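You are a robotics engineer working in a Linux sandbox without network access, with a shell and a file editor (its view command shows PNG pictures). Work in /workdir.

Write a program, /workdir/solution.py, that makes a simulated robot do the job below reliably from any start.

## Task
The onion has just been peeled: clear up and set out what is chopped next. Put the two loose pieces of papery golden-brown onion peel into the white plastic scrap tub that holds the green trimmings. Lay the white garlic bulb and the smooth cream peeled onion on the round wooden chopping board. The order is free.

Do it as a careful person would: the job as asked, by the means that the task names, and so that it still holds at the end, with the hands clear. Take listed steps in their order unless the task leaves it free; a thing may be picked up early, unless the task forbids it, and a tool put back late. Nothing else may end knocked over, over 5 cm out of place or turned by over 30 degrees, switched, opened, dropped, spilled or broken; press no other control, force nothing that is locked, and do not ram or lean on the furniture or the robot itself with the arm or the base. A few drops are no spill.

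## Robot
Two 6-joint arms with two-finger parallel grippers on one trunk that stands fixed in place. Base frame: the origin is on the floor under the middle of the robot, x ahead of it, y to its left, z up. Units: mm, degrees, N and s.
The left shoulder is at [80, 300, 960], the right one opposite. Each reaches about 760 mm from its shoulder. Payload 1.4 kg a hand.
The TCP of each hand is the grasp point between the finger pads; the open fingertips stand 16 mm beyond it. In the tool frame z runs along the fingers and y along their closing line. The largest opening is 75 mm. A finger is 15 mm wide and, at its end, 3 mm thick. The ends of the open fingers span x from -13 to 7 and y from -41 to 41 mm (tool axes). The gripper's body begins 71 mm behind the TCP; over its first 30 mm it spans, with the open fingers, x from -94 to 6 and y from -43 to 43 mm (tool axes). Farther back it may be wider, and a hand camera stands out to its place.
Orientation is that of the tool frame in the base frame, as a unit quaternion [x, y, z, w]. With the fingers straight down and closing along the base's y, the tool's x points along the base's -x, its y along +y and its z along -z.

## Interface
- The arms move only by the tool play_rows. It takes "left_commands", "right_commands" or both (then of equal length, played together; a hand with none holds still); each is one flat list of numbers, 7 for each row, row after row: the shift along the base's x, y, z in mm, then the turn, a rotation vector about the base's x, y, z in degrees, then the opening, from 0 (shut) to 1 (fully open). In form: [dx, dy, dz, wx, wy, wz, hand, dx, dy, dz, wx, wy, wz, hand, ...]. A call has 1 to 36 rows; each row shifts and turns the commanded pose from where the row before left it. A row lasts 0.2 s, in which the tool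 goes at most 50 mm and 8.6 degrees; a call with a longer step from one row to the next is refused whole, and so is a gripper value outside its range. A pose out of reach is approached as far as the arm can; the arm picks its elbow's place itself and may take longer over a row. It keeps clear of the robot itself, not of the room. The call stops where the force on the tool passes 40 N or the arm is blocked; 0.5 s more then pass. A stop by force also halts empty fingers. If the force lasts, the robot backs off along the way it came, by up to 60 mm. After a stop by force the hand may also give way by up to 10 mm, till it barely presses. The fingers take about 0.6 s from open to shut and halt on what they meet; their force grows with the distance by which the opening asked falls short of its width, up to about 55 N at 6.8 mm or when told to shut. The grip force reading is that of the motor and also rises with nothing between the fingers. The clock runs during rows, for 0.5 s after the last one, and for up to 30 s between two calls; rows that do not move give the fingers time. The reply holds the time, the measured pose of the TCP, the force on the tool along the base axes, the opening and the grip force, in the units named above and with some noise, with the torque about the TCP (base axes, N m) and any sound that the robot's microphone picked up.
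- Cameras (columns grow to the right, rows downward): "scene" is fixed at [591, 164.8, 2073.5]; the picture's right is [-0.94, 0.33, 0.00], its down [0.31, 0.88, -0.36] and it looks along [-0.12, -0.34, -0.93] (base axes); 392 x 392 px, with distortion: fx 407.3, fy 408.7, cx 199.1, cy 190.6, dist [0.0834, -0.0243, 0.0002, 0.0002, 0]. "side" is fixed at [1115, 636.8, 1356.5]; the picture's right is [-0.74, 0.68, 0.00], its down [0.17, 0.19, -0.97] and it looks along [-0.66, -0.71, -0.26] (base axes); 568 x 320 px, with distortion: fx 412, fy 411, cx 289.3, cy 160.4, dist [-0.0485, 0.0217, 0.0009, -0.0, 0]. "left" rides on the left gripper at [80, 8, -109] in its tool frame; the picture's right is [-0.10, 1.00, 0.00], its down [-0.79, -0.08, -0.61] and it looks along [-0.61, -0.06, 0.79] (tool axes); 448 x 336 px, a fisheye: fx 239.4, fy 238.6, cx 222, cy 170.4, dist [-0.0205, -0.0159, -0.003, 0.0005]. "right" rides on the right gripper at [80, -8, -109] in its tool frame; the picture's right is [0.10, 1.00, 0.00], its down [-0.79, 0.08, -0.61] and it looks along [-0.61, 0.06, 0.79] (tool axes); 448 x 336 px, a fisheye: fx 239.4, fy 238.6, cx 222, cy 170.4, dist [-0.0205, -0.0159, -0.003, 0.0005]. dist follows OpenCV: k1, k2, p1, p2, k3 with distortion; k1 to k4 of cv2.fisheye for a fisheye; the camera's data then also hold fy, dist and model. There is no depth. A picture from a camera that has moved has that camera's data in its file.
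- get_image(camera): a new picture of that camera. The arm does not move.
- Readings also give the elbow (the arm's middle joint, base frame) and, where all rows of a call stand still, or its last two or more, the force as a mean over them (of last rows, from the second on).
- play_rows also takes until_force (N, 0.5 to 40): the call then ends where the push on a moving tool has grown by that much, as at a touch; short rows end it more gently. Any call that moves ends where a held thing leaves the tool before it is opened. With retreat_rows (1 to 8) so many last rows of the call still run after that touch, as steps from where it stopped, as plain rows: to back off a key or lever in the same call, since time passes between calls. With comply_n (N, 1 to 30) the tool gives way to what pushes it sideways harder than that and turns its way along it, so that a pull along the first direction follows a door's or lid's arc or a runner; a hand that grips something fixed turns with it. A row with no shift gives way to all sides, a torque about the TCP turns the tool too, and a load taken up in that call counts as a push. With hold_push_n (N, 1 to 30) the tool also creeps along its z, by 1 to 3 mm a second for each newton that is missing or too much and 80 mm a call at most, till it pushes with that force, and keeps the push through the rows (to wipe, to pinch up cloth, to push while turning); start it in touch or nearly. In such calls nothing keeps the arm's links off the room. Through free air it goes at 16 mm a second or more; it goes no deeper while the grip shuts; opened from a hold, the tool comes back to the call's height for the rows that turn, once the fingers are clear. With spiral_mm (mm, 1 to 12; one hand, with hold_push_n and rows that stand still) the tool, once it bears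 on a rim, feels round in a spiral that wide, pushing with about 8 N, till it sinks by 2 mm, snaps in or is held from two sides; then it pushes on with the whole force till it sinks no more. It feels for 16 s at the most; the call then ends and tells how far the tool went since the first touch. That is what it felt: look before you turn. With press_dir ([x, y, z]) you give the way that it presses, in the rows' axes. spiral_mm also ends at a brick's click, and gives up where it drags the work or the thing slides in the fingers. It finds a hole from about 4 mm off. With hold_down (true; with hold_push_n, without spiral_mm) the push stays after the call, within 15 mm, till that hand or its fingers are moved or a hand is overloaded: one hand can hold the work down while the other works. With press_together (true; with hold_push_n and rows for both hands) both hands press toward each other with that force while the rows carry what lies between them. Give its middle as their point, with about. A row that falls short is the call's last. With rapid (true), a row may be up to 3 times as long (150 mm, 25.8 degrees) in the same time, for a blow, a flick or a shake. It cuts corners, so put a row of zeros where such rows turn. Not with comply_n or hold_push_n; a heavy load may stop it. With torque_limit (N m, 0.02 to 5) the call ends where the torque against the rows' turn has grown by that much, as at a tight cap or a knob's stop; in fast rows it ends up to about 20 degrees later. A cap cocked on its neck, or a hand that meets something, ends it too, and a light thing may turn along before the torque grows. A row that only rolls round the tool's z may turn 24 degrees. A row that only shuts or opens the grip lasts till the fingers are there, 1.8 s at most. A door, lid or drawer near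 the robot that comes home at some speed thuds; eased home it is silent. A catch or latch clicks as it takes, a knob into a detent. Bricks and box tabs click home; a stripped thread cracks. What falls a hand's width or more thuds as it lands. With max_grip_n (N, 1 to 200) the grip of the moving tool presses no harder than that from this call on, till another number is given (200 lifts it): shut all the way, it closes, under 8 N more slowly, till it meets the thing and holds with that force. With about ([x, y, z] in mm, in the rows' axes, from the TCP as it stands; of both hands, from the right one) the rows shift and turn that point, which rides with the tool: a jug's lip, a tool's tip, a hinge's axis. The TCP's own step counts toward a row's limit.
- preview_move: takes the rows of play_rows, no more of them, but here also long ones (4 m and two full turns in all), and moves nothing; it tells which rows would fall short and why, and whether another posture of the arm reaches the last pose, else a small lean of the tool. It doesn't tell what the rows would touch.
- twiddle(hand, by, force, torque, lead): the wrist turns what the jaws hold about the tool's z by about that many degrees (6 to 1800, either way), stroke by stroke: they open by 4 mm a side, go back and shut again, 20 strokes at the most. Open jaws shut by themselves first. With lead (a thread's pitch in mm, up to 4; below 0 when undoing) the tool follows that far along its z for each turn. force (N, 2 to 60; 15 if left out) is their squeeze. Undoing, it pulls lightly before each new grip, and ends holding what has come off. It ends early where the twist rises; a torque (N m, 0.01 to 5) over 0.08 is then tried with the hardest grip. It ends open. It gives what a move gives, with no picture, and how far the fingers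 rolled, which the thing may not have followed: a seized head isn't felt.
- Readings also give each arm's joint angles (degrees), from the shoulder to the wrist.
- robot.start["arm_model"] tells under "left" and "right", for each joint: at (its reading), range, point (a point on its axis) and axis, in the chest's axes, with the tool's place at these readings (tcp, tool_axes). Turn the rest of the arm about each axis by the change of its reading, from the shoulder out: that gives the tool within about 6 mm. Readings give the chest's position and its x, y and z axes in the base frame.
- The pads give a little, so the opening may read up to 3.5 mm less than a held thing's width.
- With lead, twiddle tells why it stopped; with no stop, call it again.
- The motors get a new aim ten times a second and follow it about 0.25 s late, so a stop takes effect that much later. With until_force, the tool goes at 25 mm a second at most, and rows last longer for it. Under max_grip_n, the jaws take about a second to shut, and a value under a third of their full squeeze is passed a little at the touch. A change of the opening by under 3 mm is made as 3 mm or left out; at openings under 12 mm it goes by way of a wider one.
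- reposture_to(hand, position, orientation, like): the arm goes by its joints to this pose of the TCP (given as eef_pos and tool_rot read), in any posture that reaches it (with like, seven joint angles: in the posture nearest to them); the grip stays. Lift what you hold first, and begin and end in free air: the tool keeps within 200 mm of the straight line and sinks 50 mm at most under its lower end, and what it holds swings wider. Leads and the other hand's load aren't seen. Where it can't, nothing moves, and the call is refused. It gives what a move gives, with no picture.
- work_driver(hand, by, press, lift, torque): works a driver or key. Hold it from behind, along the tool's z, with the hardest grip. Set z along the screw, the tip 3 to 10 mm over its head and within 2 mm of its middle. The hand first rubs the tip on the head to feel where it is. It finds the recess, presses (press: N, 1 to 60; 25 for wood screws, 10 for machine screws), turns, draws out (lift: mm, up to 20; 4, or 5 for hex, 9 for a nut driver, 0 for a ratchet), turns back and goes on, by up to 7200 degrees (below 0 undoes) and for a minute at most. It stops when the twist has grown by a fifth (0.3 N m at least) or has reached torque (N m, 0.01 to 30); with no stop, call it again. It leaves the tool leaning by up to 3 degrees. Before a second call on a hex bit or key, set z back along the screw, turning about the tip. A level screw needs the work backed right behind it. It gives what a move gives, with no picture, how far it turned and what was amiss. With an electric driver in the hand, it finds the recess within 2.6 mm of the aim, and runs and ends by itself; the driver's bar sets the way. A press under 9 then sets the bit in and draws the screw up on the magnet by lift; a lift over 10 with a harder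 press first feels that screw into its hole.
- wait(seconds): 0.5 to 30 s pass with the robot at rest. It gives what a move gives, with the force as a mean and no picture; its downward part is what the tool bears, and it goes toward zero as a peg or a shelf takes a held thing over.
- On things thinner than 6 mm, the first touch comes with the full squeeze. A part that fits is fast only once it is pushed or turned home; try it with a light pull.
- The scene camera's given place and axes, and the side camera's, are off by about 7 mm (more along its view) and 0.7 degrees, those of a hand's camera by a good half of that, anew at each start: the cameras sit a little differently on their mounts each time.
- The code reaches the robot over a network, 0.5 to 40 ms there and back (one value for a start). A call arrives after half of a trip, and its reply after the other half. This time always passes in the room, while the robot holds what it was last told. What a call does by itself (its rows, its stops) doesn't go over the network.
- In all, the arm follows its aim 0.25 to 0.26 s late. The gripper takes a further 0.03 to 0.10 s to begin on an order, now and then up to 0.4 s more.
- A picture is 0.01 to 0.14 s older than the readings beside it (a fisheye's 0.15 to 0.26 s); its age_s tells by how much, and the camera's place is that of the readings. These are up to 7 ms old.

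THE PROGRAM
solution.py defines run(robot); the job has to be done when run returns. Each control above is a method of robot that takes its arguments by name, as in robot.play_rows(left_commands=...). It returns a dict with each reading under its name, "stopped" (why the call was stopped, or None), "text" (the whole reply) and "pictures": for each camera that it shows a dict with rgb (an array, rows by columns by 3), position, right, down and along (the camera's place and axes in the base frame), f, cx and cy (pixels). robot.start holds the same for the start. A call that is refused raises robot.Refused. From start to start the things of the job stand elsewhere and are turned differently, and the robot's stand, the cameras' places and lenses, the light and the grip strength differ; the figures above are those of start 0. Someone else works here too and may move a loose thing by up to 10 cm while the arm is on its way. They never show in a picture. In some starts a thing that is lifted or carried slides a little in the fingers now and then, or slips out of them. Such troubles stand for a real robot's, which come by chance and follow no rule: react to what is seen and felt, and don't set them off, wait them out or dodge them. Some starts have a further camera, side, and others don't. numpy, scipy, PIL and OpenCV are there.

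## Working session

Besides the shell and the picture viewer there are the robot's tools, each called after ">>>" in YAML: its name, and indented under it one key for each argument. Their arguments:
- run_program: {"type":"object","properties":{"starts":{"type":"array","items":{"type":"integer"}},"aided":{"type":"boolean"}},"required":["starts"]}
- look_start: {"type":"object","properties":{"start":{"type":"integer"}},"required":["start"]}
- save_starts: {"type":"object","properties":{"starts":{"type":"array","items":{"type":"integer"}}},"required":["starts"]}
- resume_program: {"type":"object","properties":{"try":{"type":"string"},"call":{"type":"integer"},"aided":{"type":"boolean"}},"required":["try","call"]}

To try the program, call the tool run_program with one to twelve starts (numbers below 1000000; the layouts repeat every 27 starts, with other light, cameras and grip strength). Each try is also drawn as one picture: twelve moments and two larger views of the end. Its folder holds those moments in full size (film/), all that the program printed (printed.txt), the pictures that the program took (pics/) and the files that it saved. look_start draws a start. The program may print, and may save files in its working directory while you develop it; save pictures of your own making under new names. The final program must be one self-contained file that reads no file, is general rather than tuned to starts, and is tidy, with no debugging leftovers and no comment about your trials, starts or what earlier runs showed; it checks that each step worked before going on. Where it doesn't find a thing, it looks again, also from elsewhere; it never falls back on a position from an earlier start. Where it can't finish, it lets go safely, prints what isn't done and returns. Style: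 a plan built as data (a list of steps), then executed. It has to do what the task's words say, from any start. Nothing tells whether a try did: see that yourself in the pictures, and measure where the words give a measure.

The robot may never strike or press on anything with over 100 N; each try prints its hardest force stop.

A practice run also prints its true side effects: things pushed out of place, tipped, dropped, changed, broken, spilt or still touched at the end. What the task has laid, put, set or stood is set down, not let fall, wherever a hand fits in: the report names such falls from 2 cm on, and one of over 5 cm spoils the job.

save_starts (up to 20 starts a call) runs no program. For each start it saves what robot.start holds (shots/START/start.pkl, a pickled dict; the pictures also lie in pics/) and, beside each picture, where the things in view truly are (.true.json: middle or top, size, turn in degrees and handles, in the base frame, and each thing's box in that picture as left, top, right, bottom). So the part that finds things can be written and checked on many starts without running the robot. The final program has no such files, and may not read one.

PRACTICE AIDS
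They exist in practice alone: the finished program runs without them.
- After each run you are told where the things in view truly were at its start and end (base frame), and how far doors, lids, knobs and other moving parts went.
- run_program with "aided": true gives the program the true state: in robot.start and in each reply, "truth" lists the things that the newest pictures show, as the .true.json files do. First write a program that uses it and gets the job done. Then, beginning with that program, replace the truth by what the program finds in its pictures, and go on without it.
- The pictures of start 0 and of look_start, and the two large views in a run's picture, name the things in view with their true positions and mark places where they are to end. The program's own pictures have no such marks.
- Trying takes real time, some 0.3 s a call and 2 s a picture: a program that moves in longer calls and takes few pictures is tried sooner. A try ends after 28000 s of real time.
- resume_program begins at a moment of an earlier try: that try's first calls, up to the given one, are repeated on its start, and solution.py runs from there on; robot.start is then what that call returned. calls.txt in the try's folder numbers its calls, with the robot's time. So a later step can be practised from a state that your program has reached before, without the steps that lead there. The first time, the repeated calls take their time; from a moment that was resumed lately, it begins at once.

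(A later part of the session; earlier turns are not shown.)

```bash
cd /workdir; ls; ls runs | tail -15; wc -l dev/main.py; sed -n 1,330p dev/main.py
```

```text
dev
pics
runs
shots
solution.py
start0
006_start4
007_start0
007_start1
007_start4
007_start5
008_start110
008_start111
008_start114
008_start115
008_start116
008_start117
008_start118
008_start119
008_start120
008_start121
1181 dev/main.py
"""Clears the onion peel into the scrap tub and lays the garlic and the onion on the chopping board.

The scene camera gives a map of the counter. Hand pictures are matched to the board's chequer in that
map, which corrects the readings of the soft arms. The peel has the colour of the board, so it is found
by its relief, from several views. A peel that is too far from the tub for one arm is set down between
the arms and taken on by the other.

Units are mm, degrees and N. A pose is (x, y, z, heading, outward tilt) of the TCP.
"""
import itertools
from collections import Counter, namedtuple

import cv2
import numpy as np
from scipy.ndimage import maximum_filter
from scipy.optimize import least_squares
from scipy.spatial.transform import Rotation

COUNTER_Z, BOARD_Z, BOARD_R = 910.0, 940.0, 228.0
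COUNTER_EDGE = 255.0  # the counter's front edge, from the board's middle
TUB_Z, TUB_R = 995.0, 62.0
BOWL_Z = 1010.0
WIDE_OPEN = 75.0
HOVER, SIDESTEP = 75.0, 22.0  # from a grasp to the poses for a close look
TILTS = np.arange(4.0, 45.0, 4.0)
IMPOSSIBLE = 1e4
PEELS = 2
TRIES = 7

# belly and grasp: heights of the widest part and of the TCP; widths: what the jaws may read in a hold
Kind = namedtuple("Kind", "name radius height belly grasp grip widths")
PEEL = Kind("onion peel", 31, 28, 15, 20, 4, (8, 68))
GARLIC = Kind("garlic bulb", 27, 51, 22, 28, 10, (40, 68))
ONION = Kind("peeled onion", 29, 58, 27, 28, 10, (44, 70))

Sighting = namedtuple("Sighting", "kind place heading score")  # place: on the ground under the thing
Held = namedtuple("Held", "seen pose")  # a thing in the hand: where it lay, and the pose of the grasp
Step = namedtuple("Step", "kind goal count")

PLAN = [
    Step(PEEL, "in the tub", 1),
    Step(PEEL, "in the tub", 2),
    Step(ONION, "on the board", 1),
    Step(GARLIC, "on the board", 1),
]


class Trouble(Exception):
    """A part of a step did not work out."""


class Missing(Trouble):
    """A thing was looked for all over, in vain."""


# ---------------------------------------------------------------------------------------- geometry

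def turn(degrees):
    return Rotation.from_rotvec(degrees, degrees=True).as_matrix()


def turn_of(matrix):
    return Rotation.from_matrix(matrix).as_rotvec(degrees=True)


def unit(vectors):
    return vectors / np.linalg.norm(vectors, axis=-1, keepdims=True)


def toward(degrees):
    """Level unit vectors with these headings."""
    angle = np.radians(degrees)
    return np.stack([np.cos(angle), np.sin(angle), 0 * angle], -1)


def apart(a, b):
    """Distance as seen from above."""
    return np.hypot(a[..., 0] - b[..., 0], a[..., 1] - b[..., 1])


def askew(a, b):
    """Angle between two lines with these headings."""
    return np.abs((a - b + 90) % 180 - 90)


def grid(centre, half, step, z):
    """A square of points, as a top view: rows run along -x, columns along -y."""
    offsets = np.arange(-half, half + step / 2, step)
    return np.stack(np.broadcast_arrays(centre[0] - offsets[:, None], centre[1] - offsets, float(z)), -1)


def poses_at(points, heading, tilt):
    return np.stack(np.broadcast_arrays(*np.moveaxis(points, -1, 0), heading, tilt), -1).astype(float)


def attitude(poses):
    """The tool's axes at these poses, as the columns of matrices."""
    angles = (poses[..., 3:] * [1, -1]).reshape(-1, 2)
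    axes = Rotation.from_euler("ZY", angles, degrees=True).as_matrix()
    return axes.reshape(poses.shape[:-1] + (3, 3)) * [-1, 1, -1]


def shifted(poses, back=0.0, aside=0.0, up=0.0):
    """The poses drawn back along the fingers, moved along the closing line and raised."""
    points = poses[..., :3] + attitude(poses) @ [0, aside, -back] + [0, 0, up]
    return poses_at(points, poses[..., 3], poses[..., 4])


def placed(poses, points):
    """Points given in the tool's frame, at each of the poses."""
    return poses[..., None, :3] + points @ attitude(poses).swapaxes(-1, -2)


def outline_of(seen):
    kind = seen.kind
    rings = ((0.3, 0), (0.75, 0.3 * kind.belly), (1, kind.belly), (0.8, 0.85 * kind.height), (0.3, kind.height))
    return seen.place + np.vstack([kind.radius * scale * toward(np.arange(0, 360, 30)) + [0, 0, z]
                                   for scale, z in rings])


def finger_points(opening, side):
    sections = [(16, -5, 3), (8, -12, 4), (-2, -21, 6), (-12, -30, 8), (-25, -43, 13), (-38, -55, 18),
                (-52, -94, 23), (-68, -94, 23)]  # z, least x, thickness
    return np.array([(x, side * (opening / 2 + y), z) for z, least, thickness in sections
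                     for x in np.linspace(least, 7, 2 + (7 - least) // 16) for y in (0, thickness)])


def hand_points(opening):
    """The outline of the fingers, the gripper's body and the camera on its stalk."""
    body = itertools.product(np.linspace(-94, 6, 6), np.linspace(-43, 43, 5), [-71])
    stalk = itertools.product(np.linspace(-15, 80, 6), [0], [-115])
    camera = itertools.product((72, 100), (-24, 0, 24), (-130, -104))
    return np.vstack([finger_points(opening, 1), finger_points(opening, -1), *body, *stalk, *camera])


# ---------------------------------------------------------------------------------------- pictures

def blur(image, sigma):
    return cv2.GaussianBlur(np.asarray(image, np.float32), (0, 0), sigma)


def disc(radius):
    return cv2.getStructuringElement(cv2.MORPH_ELLIPSE, (2 * int(radius) + 1,) * 2)


def shrunk(mask, radius=1):
    return cv2.erode(mask.astype(np.uint8), disc(radius)) > 0


def grown(mask, radius=1):
    return cv2.dilate(mask.astype(np.uint8), disc(radius)) > 0


def ramp(values, zero, one):
    return np.clip((values - zero) / (one - zero), 0, 1).astype(np.float32)


def slopes(image, step):
    return np.dstack([cv2.Sobel(image, -1, 1, 0), cv2.Sobel(image, -1, 0, 1)]) / (8 * step)


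def overlap(a, b, sigma):
    """The local mean of the product of two fields of vectors."""
    return blur((a * b).sum(-1), sigma)


def peak(points, scores):
    index = np.unravel_index(scores.argmax(), scores.shape)
    return points[index].copy(), scores[index]


def is_brown(image):
    red, green, blue = np.moveaxis(image, -1, 0)
    return (blue < 0.5 * red) & (red > 1.04 * green) & (red > 45)


def is_green(image):
    red, green, blue = np.moveaxis(image, -1, 0)
    return (green > red) & (blue < 0.72 * green)


class View:
    """A picture with its camera's place and lens; free marks the pixels that the hand does not hide."""

    def __init__(self, picture, position=None, axes=None, free=None):
        self.picture = picture
        self.rgb = np.asarray(picture["rgb"], np.float32)
        self.position = np.array(picture["position"], float) if position is None else position
        self.axes = np.array([picture[k] for k in ("right", "down", "along")], float) if axes is None else axes
        self.free = np.ones(self.rgb.shape[:2], np.float32) if free is None else free
        self.lens = np.array([[picture["f"], 0, picture["cx"]],
                              [0, picture.get("fy", picture["f"]), picture["cy"]], [0, 0, 1.0]])
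        self.dist = np.array(picture.get("dist", np.zeros(5)), float)
        self.fisheye = picture.get("model") == "fisheye"

    def moved(self, shift, twist=(0, 0, 0)):
        return View(self.picture, self.position + shift, self.axes @ turn(twist).T, self.free)

    def project(self, points):
        x, y, z = np.moveaxis((points - self.position) @ self.axes.T, -1, 0)
        k = self.dist
        if self.fisheye:
            r = np.hypot(x, y) + 1e-9
            angle = np.minimum(np.arctan2(r, z), 1.4)
            scale = angle * np.polyval([*k[3::-1], 1], angle * angle) / r
            x, y = x * scale, y * scale
        else:
            x, y = x / np.maximum(z, 1), y / np.maximum(z, 1)
            r2 = x * x + y * y
            scale = np.polyval([k[4], k[1], k[0], 1], np.minimum(r2, 1))
            x, y = (x * scale + 2 * k[2] * x * y + k[3] * (r2 + 2 * x * x),
                    y * scale + 2 * k[3] * x * y + k[2] * (r2 + 2 * y * y))
        return np.stack([x, y], -1) * self.lens.diagonal()[:2] + self.lens[:2, 2]

    def on_plane(self, pixels, z):
        undistort = cv2.fisheye.undistortPoints if self.fisheye else cv2.undistortPoints
        flat = undistort(np.array(pixels, float).reshape(-1, 1, 2), self.lens, self.dist)[:, 0]
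        rays = np.c_[flat, np.ones(len(flat))] @ self.axes
        return self.position + rays * (z - self.position[2]) / np.minimum(rays[:, 2:], -1e-3)

    def sample(self, points, image=None):
        """The picture, or an image of its size, at a two-dimensional array of points."""
        pixels = self.project(points).astype(np.float32)
        return cv2.remap(self.rgb if image is None else image, pixels, None, cv2.INTER_LINEAR)

    def hide(self, points):
        """Marks what lies behind the hull of the points as not seen."""
        hull = cv2.convexHull(self.project(points).astype(np.int32))
        self.free[grown(cv2.fillConvexPoly(np.zeros(self.free.shape, np.uint8), hull, 1), 5)] = 0

    def sees(self, points):
        return self.sample(points, self.free) > 0.99

    def tints(self, board):
        """Each pixel's redness, blueness and brightness against the bare counter, as logarithms."""
        logs = np.log(blur(self.rgb, 0.8) + 5)
        tints = np.dstack([logs[..., 0] - logs[..., 1], logs[..., 2] - logs[..., 1], logs[..., 1]])
        points = grid(board, 700, 8, COUNTER_Z)
        around = (apart(points, board) > BOARD_R + 15) & (points[..., 0] > board[0] - BOARD_R)
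        samples = self.sample(points, tints)[around & self.sees(points) & (apart(points, self.position) < 600)]
        samples = samples[(samples[:, 1] > -0.45) & (samples[:, 2] > 4.2)]
        return tints - np.median(samples if len(samples) > 30 else tints.reshape(-1, 3), 0)


# ---------------------------------------------------------------------------------------- the board

def chequer(image, step):
    """The wood's pattern with even contrast, and where there is wood."""
    wood = shrunk(is_brown(image)).astype(np.float32)

    def smooth(values, sigma):
        return blur(values * wood, sigma / step) / (blur(wood, sigma / step) + 1e-3)

    grey = np.log(image[..., 0] + image[..., 1] + 10)
    detail = smooth(grey, 1.8) - smooth(grey, 11)
    return detail / np.sqrt(smooth(detail * detail, 14) + 4e-4) * wood, wood


def landmarks(image, step):
    """Pattern, wood and greens as the channels of one image."""
    red, green, blue = np.moveaxis(image, -1, 0)
    top = np.maximum(red, green) + 1
    vivid = ramp(1 - blue / top, 0.42, 0.62)
    greens = vivid * ramp((green - red) / top, -0.05, 0.05)
    channels = np.dstack([0.7 * chequer(image, step)[0], vivid - greens - 0.5, greens - 0.15])
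    return (channels * shrunk(top > 45)[..., None]).astype(np.float32)


class Board:
    """The board as the scene camera shows it: the reference for the hand cameras."""

    def __init__(self, scene):
        self.scene = scene
        self.centre = self.find_centre(scene)
        self.points = grid(self.centre, 260, 2, BOARD_Z)
        self.image = scene.sample(self.points)
        inside = apart(self.points, self.centre) < BOARD_R - 4
        self.pattern, self.wood = (layer * inside for layer in chequer(self.image, 2))
        waves = np.stack(np.broadcast_arrays(np.fft.fftfreq(1024, -2)[:, None], np.fft.rfftfreq(1024, -2)), -1)
        power = np.abs(np.fft.rfft2(self.pattern, (1024, 1024))) * (np.linalg.norm(waves, axis=-1) > 1 / 40)
        x, y = 2 * np.pi * peak(waves, power)[0]
        self.waves = np.array([[x, y], [-y, x]])  # the two diagonal waves that make up the chequer

    @staticmethod
    def find_centre(scene):
        points = grid((600, 150), 700, 2, BOARD_Z)
        image = scene.sample(points)
        vivid = (image[..., 2] < 0.45 * image[..., :2].max(-1)) & (image[..., 0] > 45)
        outlines = cv2.findContours(grown(shrunk(vivid, 2), 2).astype(np.uint8), cv2.RETR_EXTERNAL,
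                                    cv2.CHAIN_APPROX_NONE)[0]
        outline = max(outlines, key=cv2.contourArea, default=None)
        if outline is None or cv2.contourArea(outline) < 15000:
            raise Trouble("the board is not in view")
        rim = points[outline[:, 0, 1], outline[:, 0, 0]]
        centre = rim[:, :2].mean(0)
        for loss in ("soft_l1", "cauchy"):
            centre = least_squares(lambda c: apart(rim, c) - BOARD_R + 1, centre, loss=loss, f_scale=2).x
        return np.r_[centre, BOARD_Z]

    def ground(self, points):
        return np.where(apart(points, self.centre) < BOARD_R, BOARD_Z, COUNTER_Z)

    def cover(self, view, points):
        """Over a grid level with the board: 1 where something brown hides the ground, -1 where that shows.

        On the board that is where the chequer breaks off. It is 0 where the view tells nothing.
        """
        step = apart(points[0, 0], points[0, 1])
        image = blur(view.sample(points, blur(view.rgb, 0.5)), 1.2 / step)
        sees, radius = shrunk(view.sees(points), 2), apart(points, self.centre)
        red, green, blue = np.moveaxis(image, -1, 0)
        wood = shrunk((red > 1.04 * green) & (blue < 0.7 * red) & sees & (radius < BOARD_R - 4))
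        pattern, squares = chequer(image, step)[0] * wood, 0
        for wave in self.waves:
            phase = points[..., :2] @ wave
            offset = np.arctan2(*(blur(pattern * part(phase), 30 / step) for part in (np.sin, np.cos)))
            squares = squares + np.cos(phase - offset)
        shown = slopes(np.log(red + green + 10), step) * wood[..., None]
        shown /= np.sqrt(overlap(shown, shown, 2 / step) + 1e-4)[..., None]
        due = slopes(blur(np.tanh(5 * squares), 2 / step), step) * wood[..., None]
        match = overlap(shown, due, 5 / step) / np.sqrt(
            overlap(shown, shown, 5 / step) * overlap(due, due, 5 / step) + 1e-9)
        below = points + (points - view.position) * (BOARD_Z - COUNTER_Z) / (view.position[2] - BOARD_Z)
        counter = (sees & (np.minimum(radius, apart(below, self.centre)) > BOARD_R + 4)
                   & (below[..., 0] > self.centre[0] - COUNTER_EDGE))
        red, blue, _ = np.moveaxis(view.sample(points, view.tints(self.centre)), -1, 0)
        brown = ramp(red, 0.05, 0.11) * ramp(blue, -0.15, -0.35) * counter
        brown = cv2.erode(cv2.dilate(brown, disc(12 / step)), disc(9 / step))
        return (2 * ramp(match, 0.8, 0.3) - 1) * wood + (2 * brown - 1) * counter
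```

```bash
cd /workdir; sed -n 330,760p dev/main.py
```

```text
    def locate(self, view, wide):
        """The view moved to where it fits the board, or None."""
        span, reach, keep = (7.5, 11, 6) if wide else (1.5, 3, 2)
        points = grid(self.centre, 240, 4, BOARD_Z)
        known = landmarks(self.scene.sample(grid(self.centre, 240 + 4 * reach, 4, BOARD_Z)), 4)
        slant = apart(points, view.position) / (view.position[2] - BOARD_Z)
        weight = (1 / (1 + (slant / 2) ** 4)).astype(np.float32)[..., None]
        leans, swings = np.arange(-span, span + 0.1, 1.5), np.arange(-(span // 3) * 3, span + 0.1, 3)
        guesses = []
        for twist in itertools.product(leans, leans, swings):
            seen = landmarks(view.moved(0, twist).sample(points), 4)
            norm = (seen * seen * weight).sum() * (weight * (seen[..., 1:2] != 0)).sum()
            match = cv2.matchTemplate(known, seen * weight, cv2.TM_CCORR) / np.sqrt(norm + 1)
            i, j = np.unravel_index(match.argmax(), match.shape)
            guesses.append((match[i, j], (4 * (reach - i), 4 * (reach - j), 0), twist))
        fits = [self.refine(view.moved(shift, twist), view, 30 if wide else 5)
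                for _, shift, twist in sorted(guesses, reverse=True)[:keep]]
        likeness, best = max(((self.likeness(fit), fit) for fit in fits if fit), key=lambda pair: pair[0],
                             default=(0, None))
        return best if likeness > 0.25 else None

    def refine(self, view, prior, doubt):
        """Matches patches of the chequer and solves for the camera, which is within doubt of the prior."""
        for _ in range(3):
            pattern, wood = chequer(view.sample(self.points), 2)
            near = apart(self.points, view.position) < 4.5 * (view.position[2] - BOARD_Z)
            shared = cv2.blur(wood * self.wood * near, (21, 21))
            seen_at, lies_at = [], []
            for i, j in itertools.product(range(20, 242, 11), repeat=2):
                if shared[i, j] < 0.7:
                    continue
                match = cv2.matchTemplate(self.pattern[i - 15:i + 16, j - 15:j + 16],
                                          pattern[i - 10:i + 11, j - 10:j + 11], cv2.TM_CCOEFF_NORMED)
                a, b = np.unravel_index(match.argmax(), match.shape)
                if match[a, b] > 0.6 and 0 < a < 10 and 0 < b < 10:
                    lines = np.array([match[a - 1:a + 2, b], match[a, b - 1:b + 2]])
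                    offset = [a - 5, b - 5] + (lines @ [1, 0, -1]) / (lines @ [2, -4, 2] - 1e-9)
                    seen_at.append(self.points[i, j])
                    lies_at.append(self.points[i, j, :2] - 2 * offset)
            if len(seen_at) < 8:
                return None
            pixels = view.project(np.array(seen_at))

            def misfit(change):
                trial = view.moved(change[:3], change[3:])
                return np.r_[(trial.on_plane(pixels, BOARD_Z)[:, :2] - lies_at).ravel(),
                             (trial.position - prior.position) / doubt,
                             turn_of(trial.axes.T @ prior.axes) * 4 / doubt]

            fit = least_squares(misfit, np.zeros(6), loss="cauchy")
            view = view.moved(fit.x[:3], fit.x[3:])
        return view if (np.hypot(*fit.fun[:-6].reshape(-1, 2).T) < 2).sum() >= 25 else None

    def likeness(self, view):
        """Compares the wood's stains, which tell one square from another."""
        image = view.sample(self.points)
        both = shrunk(is_brown(image)) * self.wood

        def stains(top):
            logs = np.log(top[..., :2] + 10) @ np.array([[1, 1], [0, -1]], np.float32) * both[..., None]
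            fine, coarse = (blur(logs, s) / (blur(both, s) + 1e-3)[..., None] for s in (1.2, 15))
            return (fine - coarse)[both > 0]

        a, b = stains(image), stains(self.image)
        return np.mean((a * b).sum(0) / np.sqrt((a * a).sum(0) * (b * b).sum(0) + 1e-9))


# ---------------------------------------------------------------------------------------- finding things

def ring_scores(view, points, radius):
    """For each point of a grid: how much of a level ring round it shows as an edge, however faint."""
    step = apart(points[0, 0], points[0, 1])
    sees = shrunk(view.sees(points), 2)
    slope = slopes(np.log(blur(view.sample(points).sum(-1), 1 / step) + 30), step) @ [1, 1j] * sees
    energy = blur(np.abs(slope) ** 2, 2 / step) + 0.003 ** 2
    offsets = np.arange(-(radius // step) - 4, radius // step + 5) * step
    spokes = offsets + 1j * offsets[:, None]
    ring = np.exp(-0.5 * ((np.abs(spokes) - radius) / 2) ** 2)
    ring /= ring.sum()

    def gather(image, kernel):
        return cv2.filter2D(image.astype(np.float32), -1, kernel, borderType=cv2.BORDER_CONSTANT)

    along = sum(gather(blur(part(slope ** 2), 1.5 / step) / energy, part(ring * np.exp(2j * np.angle(spokes))))
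                for part in (np.real, np.imag))
    return along / np.maximum(gather(sees, ring), 0.7)


def find_tub(view, board, around, half):
    """The middle of a ring of the tub's size that has green trimmings or peel on the floor inside it."""
    step = 2 if half > 200 else 1
    rim, floor = (grid(around, half + 70, step, z) for z in (TUB_Z, COUNTER_Z + 8))
    red, blue, light = np.moveaxis(view.sample(floor, view.tints(board.centre)), -1, 0)
    scraps = ((red < -0.1) | (red > 0.1)) & (blue < -0.1) & view.sees(floor)
    share = cv2.blur(scraps.astype(np.float32), (80 // step,) * 2)
    free = (apart(rim, board.centre) > BOARD_R + 40) & (rim[..., 0] > board.centre[0] - BOARD_R - 40)
    scores = ring_scores(view, rim, TUB_R) * (0.6 + 0.4 * ramp(share, 0.01, 0.05))
    place, score = peak(rim, scores * free * (apart(rim, around) < half))
    return (place, score) if score > 0.4 else (None, score)


def shows_peel(view, board, tub):
    """Whether a good patch of brown shows down in the tub."""
    points = grid(tub, TUB_R, 1, COUNTER_Z + 25)
    red, blue, _ = np.moveaxis(view.sample(points, view.tints(board.centre)), -1, 0)
    brown = (red > 0.12) & (blue < -0.3) & view.sees(points) & (apart(points, tub) < TUB_R - 8)
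    return brown.sum() > 250


def find_bowl(scene, board):
    """Middle and radius of the big glass bowl, whose rim is all that shows of it; or None."""
    points = grid(board.centre, 660, 3, BOWL_Z)
    off_board = apart(points, board.centre) > BOARD_R + 60
    (place, score), radius = max(((peak(points, ring_scores(scene, points, radius) * off_board), radius)
                                  for radius in range(129, 160, 5)), key=lambda found: found[0][1])
    return (place, radius) if score > 0.6 else None


def find_ball(kind, view, board, around, half):
    """Looks for a round patch of the size and colour of the smooth onion or the ribbed garlic."""
    red, blue, light = np.moveaxis(view.tints(board.centre), -1, 0)
    if kind is ONION:
        like = ramp(blue, -0.1, -0.22) * ramp(blue, -0.66, -0.52) * ramp(red, 0.2, 0.13) * ramp(red, -0.08, -0.02)
    else:
        like = (ramp(red + (0.45 if view.fisheye else 0.8) * blue, 0.01, 0.05) * ramp(red, 0, 0.025)
                * ramp(red, 0.2, 0.14) * ramp(blue, -0.3, -0.15))
    like *= ramp(light, -1.2, -0.8)
    angles = np.radians(np.arange(0, 360, 15))[:, None]

    def mean(image, centres, scales):
        sight = unit(centres - view.position)
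        across = unit(np.cross(sight, view.axes[1]))[:, None]
        circle = kind.radius * (np.cos(angles) * across + np.sin(angles) * np.cross(sight[:, None], across))
        layers = np.dstack([image * view.free, view.free])
        sums = sum(view.sample(centres[:, None] + scale * circle, layers) for scale in scales).sum(1)
        return sums[:, 0] / np.maximum(sums[:, 1], 0.6 * len(scales) * len(angles))

    centres = grid(around, half, 6, 0).reshape(-1, 3)
    centres = centres[(centres[:, 0] > board.centre[0] - BOARD_R - 35) & (centres[:, 0] < board.centre[0] + 160)]
    centres[:, 2] = board.ground(centres) + kind.belly
    scores = mean(like, centres, (0.35, 0.7)) - mean(like, centres, (1.35, 1.35, 1.8))
    if kind is GARLIC:
        ribs = mean(np.abs(light - blur(light, 3 if view.fisheye else 1.5)), centres, (0.2, 0.4))
        scores *= 0.3 + 0.7 * ramp(ribs, 0.006, 0.02)
    centre, score = peak(centres, scores)
    centres = grid(centre, 9, 1, centre[2]).reshape(-1, 3)
    centre, _ = peak(centres, mean(like, centres, (0.7, 0.85, 0.95)) - mean(like, centres, (1.05, 1.15, 1.3)))
    return Sighting(kind, centre - [0, 0, kind.belly], 0, score) if score > 0.45 else None


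def spot_peels(scene, board):
    """Patches of a peel's size that may be peel, the likeliest first."""
    points = grid(board.centre - [0, 100, 0], 640, 2, BOARD_Z)
    cover = board.cover(scene, points)
    scores = blur(cover, 5) - np.maximum(blur(cover, 16) + 0.1, 0)
    scores *= (apart(points, board.centre) < BOARD_R) | (points[..., 0] < board.centre[0] - 20)
    found = []
    while scores.max() > 0.3:
        point, score = peak(points, scores)
        scores[apart(points, point) < 50] = 0
        place = scene.on_plane(scene.project(point), board.ground(point) + PEEL.belly)[0]
        found.append(Sighting(PEEL, place - [0, 0, PEEL.belly], 0, score))
    return found


def relief(views, board, points, heights):
    """For each height over a grid level with the board: how much speaks for a peel's surface there.

    The views agree on it better than on the board behind it, and it hides the ground from all of them.
    """
    step, size, margin = apart(points[0, 0], points[0, 1]), len(points), 40
    wide = grid(points[size // 2, size // 2], (size // 2 + margin) * step, step, BOARD_Z)
    textures = []
    for view in views:
        image = blur(view.sample(wide, blur(view.rgb, 0.5)), 1.2 / step)
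        usable = shrunk(view.sees(wide) & (image[..., 0] > 0.98 * image[..., 1]), 2)
        slope = slopes(np.log(image + 12) @ np.float32([0.45, 0.45, 0.1]), step) * usable[..., None]
        textures.append(slope / np.sqrt(overlap(slope, slope, 2.2 / step) + 1e-4)[..., None])
    flat = [[overlap(a, b, 2.2 / step) for b in textures if b is not a] for a in textures]
    flat = [(np.max(maps, 0) + np.mean(maps, 0)) / 2 * (board.ground(wide) == BOARD_Z) for maps in flat]
    covers = [board.cover(view, wide) for view in views]

    def raised(images, height):
        for view, image in zip(views, images):
            scale = 1 / (1 - (height - BOARD_Z) / (view.position[2] - BOARD_Z))
            row, column = (points[0, 0, :2] - view.position[:2]) / step * (1 - scale) + margin
            yield cv2.warpAffine(image, np.array([[scale, 0, column], [0, scale, row]]), (size, size),
                                 flags=cv2.INTER_LINEAR | cv2.WARP_INVERSE_MAP)

    agreement = [np.mean([overlap(*pair, 2.2 / step) for pair in itertools.combinations(raised(textures, z), 2)], 0)
                 - sum(raised(flat, z)) / len(views) for z in heights]
    return maximum_filter(agreement, (3, 1, 1)) + [0.4 * sum(raised(covers, z)) / len(views) for z in heights]


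def shell(roll, pitch):
    """Points of a peel, half an ellipsoid, that lies on the ground turned by these angles."""
    around, below = np.meshgrid(np.arange(0, 360, 10), np.radians([0, 5, 14, 28, 42, 56]))
    points = toward(around) * np.cos(below)[..., None] - np.sin(below)[..., None] * [0, 0, 1]
    points = (points.reshape(-1, 3) * (28.5, 18.5, 16.5)) @ turn([roll, 0, 0]).T @ turn([0, pitch, 0]).T
    return points - [*(points.max(0) + points.min(0))[:2] / 2, points[:, 2].min() - (1 if roll else 3)]


def find_peels(views, board, around, half):
    """Peel-shaped reliefs near the given place, the clearest first."""
    step, reach, pad = 1.5, 12, 36
    points = grid(around, (half + 45) // 3 * 3, step, BOARD_Z)
    layers = relief(views, board, points, np.arange(COUNTER_Z, BOARD_Z + 43, 3))
    layers[:10, apart(points, board.centre) < BOARD_R + 10] = -0.4
    layers[10:13, np.abs(apart(points, board.centre) - BOARD_R) < 10] = 0
    points[..., 2] = board.ground(points)
    promise = np.where(points[..., 2] == BOARD_Z, *(blur(layers[k:k + 7].mean(0), 9 / step) for k in (12, 2)))
    promise[(apart(points, around) > half) | (points[..., 0] < board.centre[0] - COUNTER_EDGE)] = -1
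    layers = np.pad(layers, ((0, 0), (pad, pad), (pad, pad)))
    shapes = [(heading, shell(roll, pitch) @ turn([0, 0, heading]).T)
              for roll, pitch in ((0, 0), (20, 0), (40, 0), (40, 15), (40, -15), (180, 0))
              for heading in range(0, 360 if roll % 180 else 180, 10)]
    found = []
    while promise.max() > 0 and len(found) < 6:
        i, j = np.unravel_index(promise.argmax(), promise.shape)
        windows = np.lib.stride_tricks.sliding_window_view(
            layers[:, i:i + 2 * pad + 1, j:j + 2 * pad + 1], (2 * reach + 1,) * 2, (1, 2))
        places = grid(points[i, j], reach * step, step, points[i, j, 2])
        corner = pad - reach, pad - reach, (points[i, j, 2] - COUNTER_Z) / 3
        fits = []
        for heading, shape in shapes:
            rows, columns, levels = np.round(shape / [-step, -step, 3] + corner).astype(int).T
            place, score = peak(places, windows[levels, rows, columns].mean(0))
            fits.append(Sighting(PEEL, place, heading, score))
        found.append(max(fits, key=lambda fit: fit.score))
        promise[(apart(points, points[i, j]) < 25) | (apart(points, found[-1].place) < 35)] = -1
    found.sort(key=lambda fit: -fit.score)
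    return [fit for k, fit in enumerate(found) if fit.score > (0.17 if fit.place[2] == BOARD_Z else 0.5)
            and all(apart(fit.place, other.place) > 42 for other in found[:k])]


# ---------------------------------------------------------------------------------------- obstacles

class Terrain:
    """Height maps of what the hand must keep clear of, and of the chopped greens, which it should."""

    MARGINS = {2: 1.0, 6: 0.3, 12: 0.1}  # sideways margin: cost of each mm that lies within it

    def __init__(self, points, heights, greens):
        self.points, self.heights, self.greens = points, heights, greens
        self.layers = {margin: cv2.dilate(heights + 0.35 * greens, disc(margin / 2)) for margin in self.MARGINS}
        self.layers.update({0: heights, 24: cv2.dilate(heights + greens, disc(12))})

    @classmethod
    def from_scene(cls, scene, board, known):
        """Ground, greens, bowl and clutter; a patch of clutter counts as high as it is wide."""
        points = grid(board.centre - [0, 100, 0], 750, 2, COUNTER_Z)
        heights = board.ground(points).astype(np.float32)
        on_board = apart(points, board.centre) < BOARD_R - 8
        top = scene.sample(points + [0, 0, 40])
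        greens = shrunk(grown(is_green(top) & on_board, 2), 2)
        depth = 2 * cv2.distanceTransform(greens.astype(np.uint8), cv2.DIST_L2, 5)
        crumbs = on_board & (top[..., 2] > 0.45 * top[..., 0])
        greens = np.where(greens, np.minimum(6 + 0.8 * depth, 28), 4 * crumbs).astype(np.float32)
        red, blue, light = np.moveaxis(scene.sample(points, scene.tints(board.centre)), -1, 0)
        clutter = (np.hypot(red, blue / 2) > 0.11) | (light < -0.9)
        clutter &= (points[..., 0] > board.centre[0] - BOARD_R - 10) & scene.sees(points)
        for middle, radius in [(board.centre, BOARD_R + 12), *known]:
            shown_at = scene.on_plane(scene.project(middle), COUNTER_Z)[0]
            clutter &= apart(points, shown_at) > 1.03 * radius
        width = 4 * cv2.distanceTransform(clutter.astype(np.uint8), cv2.DIST_L2, 5)
        for height in (8, 14, 24, 40, 60, 90):
            heights = np.maximum(heights, grown(width > height, height / 4) * np.float32(COUNTER_Z + height))
        bowl = find_bowl(scene, board)
        if bowl:
            heights[apart(points, bowl[0]) < bowl[1] + 6] = BOWL_Z
        return cls(points, heights, greens)

    def with_things(self, sightings, tub):
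        heights = self.heights.copy()
        for seen in sightings:
            spot = apart(self.points, seen.place) < seen.kind.radius
            heights[spot] = np.maximum(heights[spot], seen.place[2] + seen.kind.height)
        if tub is not None:
            radius = apart(self.points, tub)
            wall = COUNTER_Z + 10 + (TUB_Z - COUNTER_Z - 10) * ramp(radius, TUB_R - 13, TUB_R - 4)
            heights = np.where(radius < TUB_R + 3, wall, heights)
        return Terrain(self.points, heights, self.greens)

    def depth(self, points, margin):
        """How far the deepest of each set of points lies under the map, widened by the margin."""
        cells = np.clip(np.round((self.points[0, 0, :2] - points[..., :2]) / 2), 0, len(self.points) - 1).astype(int)
        return (self.layers[margin][cells[..., 0], cells[..., 1]] - points[..., 2]).max(-1)

    def crowding(self, points):
        return IMPOSSIBLE * (self.depth(points, 0) > 5) + sum(
            cost * np.clip(self.depth(points, margin), 0, 100 * cost + 15) for margin, cost in self.MARGINS.items())


# ---------------------------------------------------------------------------------------- the arms

class Arm:
    """One arm, moved in true poses: shift, twist and mount are what its readings are off by."""

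    def __init__(self, robot, side):
        self.robot, self.side = robot, side
        self.shoulder = np.array([60.0, 300.0 if side == "left" else -300.0, 960.0])
        self.reply = robot.start
        self.aim = self.reading()
        self.opening = WIDE_OPEN
        self.shift, self.twist, self.mount, self.lag = np.zeros((4, 3))
        self.brightest = 0
        self.calibrated = False
        self.load = self.held = None

    def reading(self):
        return (np.array(self.reply[self.side + "_eef_pos"]),
                Rotation.from_quat(self.reply[self.side + "_tool_rot"]).as_matrix())

    def width(self):
        return self.reply[self.side + "_width"]

    def bearing(self, points):
        return np.degrees(np.arctan2(points[..., 1] - self.shoulder[1], points[..., 0] - self.shoulder[0]))

    def skew(self, points):
        """The turn from read to true axes; it goes round with the shoulder."""
        bearing = self.bearing(points)
        twist = toward(bearing) * self.twist[0] + toward(bearing + 90) * self.twist[1] + [0, 0, self.twist[2]]
        return turn(twist.reshape(-1, 3)).reshape(twist.shape + (3,))

    def pose(self):
        point, axes = self.reading()
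        axes = self.skew(point) @ axes
        heading = np.degrees(np.arctan2(-axes[0, 1], axes[1, 1]))
        return np.r_[point + self.shift, heading, np.degrees(np.arctan2(axes[:, 2] @ toward(heading), -axes[2, 2]))]

    def as_read(self, poses):
        return poses[..., :3] - self.shift, self.skew(poses).swapaxes(-1, -2) @ attitude(poses)

    def strain(self, poses):
        """A cost that grows near the limits of reach and of the wrist, and is IMPOSSIBLE beyond them."""
        points, axes = self.as_read(poses)
        wrist = points + axes @ [-44.3, 0, -166.0]
        out, left = toward(self.bearing(wrist)), toward(self.bearing(wrist) + 90)
        fingers = axes[..., 2]
        pitch = np.arctan2((fingers * out).sum(-1), fingers[..., 2]) % (2 * np.pi)
        far = apart(wrist, self.shoulder) - 20 - 74.1 * np.sin(pitch)
        high = wrist[..., 2] - self.shoulder[2] - 74.1 * np.cos(pitch)
        stretch, upper, lower = np.hypot(far, high), 264.0, 252.2
        bend = np.arccos(np.clip((stretch ** 2 - upper ** 2 - lower ** 2) / (2 * upper * lower), -1, 1))
        forearm = np.arctan2(far, high) - np.arctan2(lower * np.sin(bend), upper + lower * np.cos(bend)) + bend
        flex = np.abs(np.degrees(pitch - forearm) - 13.76)
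        roll = np.degrees(np.arccos(np.clip(-(axes[..., 0] * unit(np.cross(fingers, left))).sum(-1), -1, 1)))
        slack = np.minimum.reduce([(510 - stretch) / 20, (87 - flex) / 8, (115 - roll) / 15, (stretch - 150) / 40])
        return np.where(slack > 0, 3 * np.clip(1 - slack, 0, 1) ** 2, IMPOSSIBLE)

    def play(self, rows, **options):
        for first in range(0, len(rows), 36):
            commands = [float(value) for row in rows[first:first + 36] for value in (*row, self.opening / WIDE_OPEN)]
            self.reply = self.robot.play_rows(**{self.side + "_commands": commands}, **options)
            if self.reply["stopped"]:
                self.aim, self.lag = self.reading(), np.zeros(3)
                raise Trouble(f"the {self.side} arm stopped: {self.reply['stopped']}")

    def follow(self, poses, pace):
        """Goes through the poses in straight lines, by at most pace in a row."""
        rows = []
        for point, axes in zip(*self.as_read(np.array(poses))):
            change = np.r_[point + self.lag - self.aim[0], turn_of(axes @ self.aim[1].T)]
            count = int(max(np.linalg.norm(change[:3]) / pace, np.linalg.norm(change[3:]) / 6)) + 1
            rows += [change / count] * count
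            self.aim = point + self.lag, axes
        self.play(rows + [np.zeros(6)])

    def settle(self, pose, pace=10, within=1.5):
        """Goes to the pose and makes up for what the soft joints fall short by."""
        self.follow([pose], pace)
        for _ in range(3):
            error = pose[:3] - self.pose()[:3]
            if np.abs(error).max() < within:
                break
            self.lag = np.clip(self.lag + 0.8 * error, -14, 14)
            self.follow([pose], pace)

    def outline(self):
        """The hand with what it holds, in the tool's frame."""
        points = hand_points(max(self.width(), self.opening))
        return points if self.load is None else np.vstack([points, self.load])

    def travel(self, goal, terrain):
        """Goes straight to the goal, but higher wherever the hand or its load would pass too low."""
        start = self.pose()
        way = np.linspace(start, goal, int(np.abs((goal - start) * [1, 1, 1, 4, 4]).max() / 20) + 2)
        for _ in range(3):
            lifts = np.maximum(terrain.depth(placed(way, self.outline()), 24) + 16, 0)
            steps = np.abs(np.subtract.outer(*[np.arange(len(way))] * 2))
            way[:, 2] += (lifts - 12 * np.maximum(steps - 1, 0)).max(1)
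            for _ in range(30):
                beyond = self.strain(way) >= IMPOSSIBLE
                inward = np.sign(apart(way, self.shoulder) - 330)[:, None] * toward(self.bearing(way))
                way[beyond, :3] -= 3 * inward[beyond]
        self.lag = np.zeros(3)
        self.follow([*way, goal], 34 if self.load is None else 24)

    def set_opening(self, opening, **options):
        self.opening = min(opening, WIDE_OPEN)
        self.play([np.zeros(6)] * 3, **options)

    def check_hold(self):
        kind = self.held.seen.kind
        if self.width() < kind.widths[0]:
            raise Trouble(f"the {kind.name} has slipped from the fingers")

    def let_go(self, opening):
        self.set_opening(min(self.width() + 8, opening))
        self.held = self.load = None
        self.set_opening(opening)

    def viewpoint(self, place, terrain):
        """A pose from which the camera sees the place steeply, ahead of the fingers."""
        far, z, tilt = (a.ravel() for a in np.meshgrid(np.arange(220, 620, 10), np.arange(1030, 1130, 10), TILTS))
        bearing = self.bearing(place)
        poses = poses_at(self.shoulder * [1, 1, 0] + far[:, None] * toward(bearing) + z[:, None] * [0, 0, 1],
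                         bearing, tilt)
        sight = place - placed(poses, np.array([[80, 0, -109]]))[:, 0]
        slant = np.degrees(np.arctan2(sight @ toward(bearing), -sight[:, 2]))
        cost = (np.maximum(slant, 30) + 0.15 * np.abs(np.linalg.norm(sight, axis=1) - 220) + 0.05 * tilt
                + 2 * np.maximum(np.abs(tilt + 18 - slant) - 3, 0) + self.strain(poses)
                + 2 * np.maximum(terrain.depth(placed(poses, self.outline()), 24) + 20, 0))
        return poses[cost.argmin()]

    def swung(self, pose, degrees):
        """The pose turned about the shoulder."""
        return np.r_[self.shoulder + turn([0, 0, degrees]) @ (pose[:3] - self.shoulder), pose[3] + degrees, pose[4]]
```

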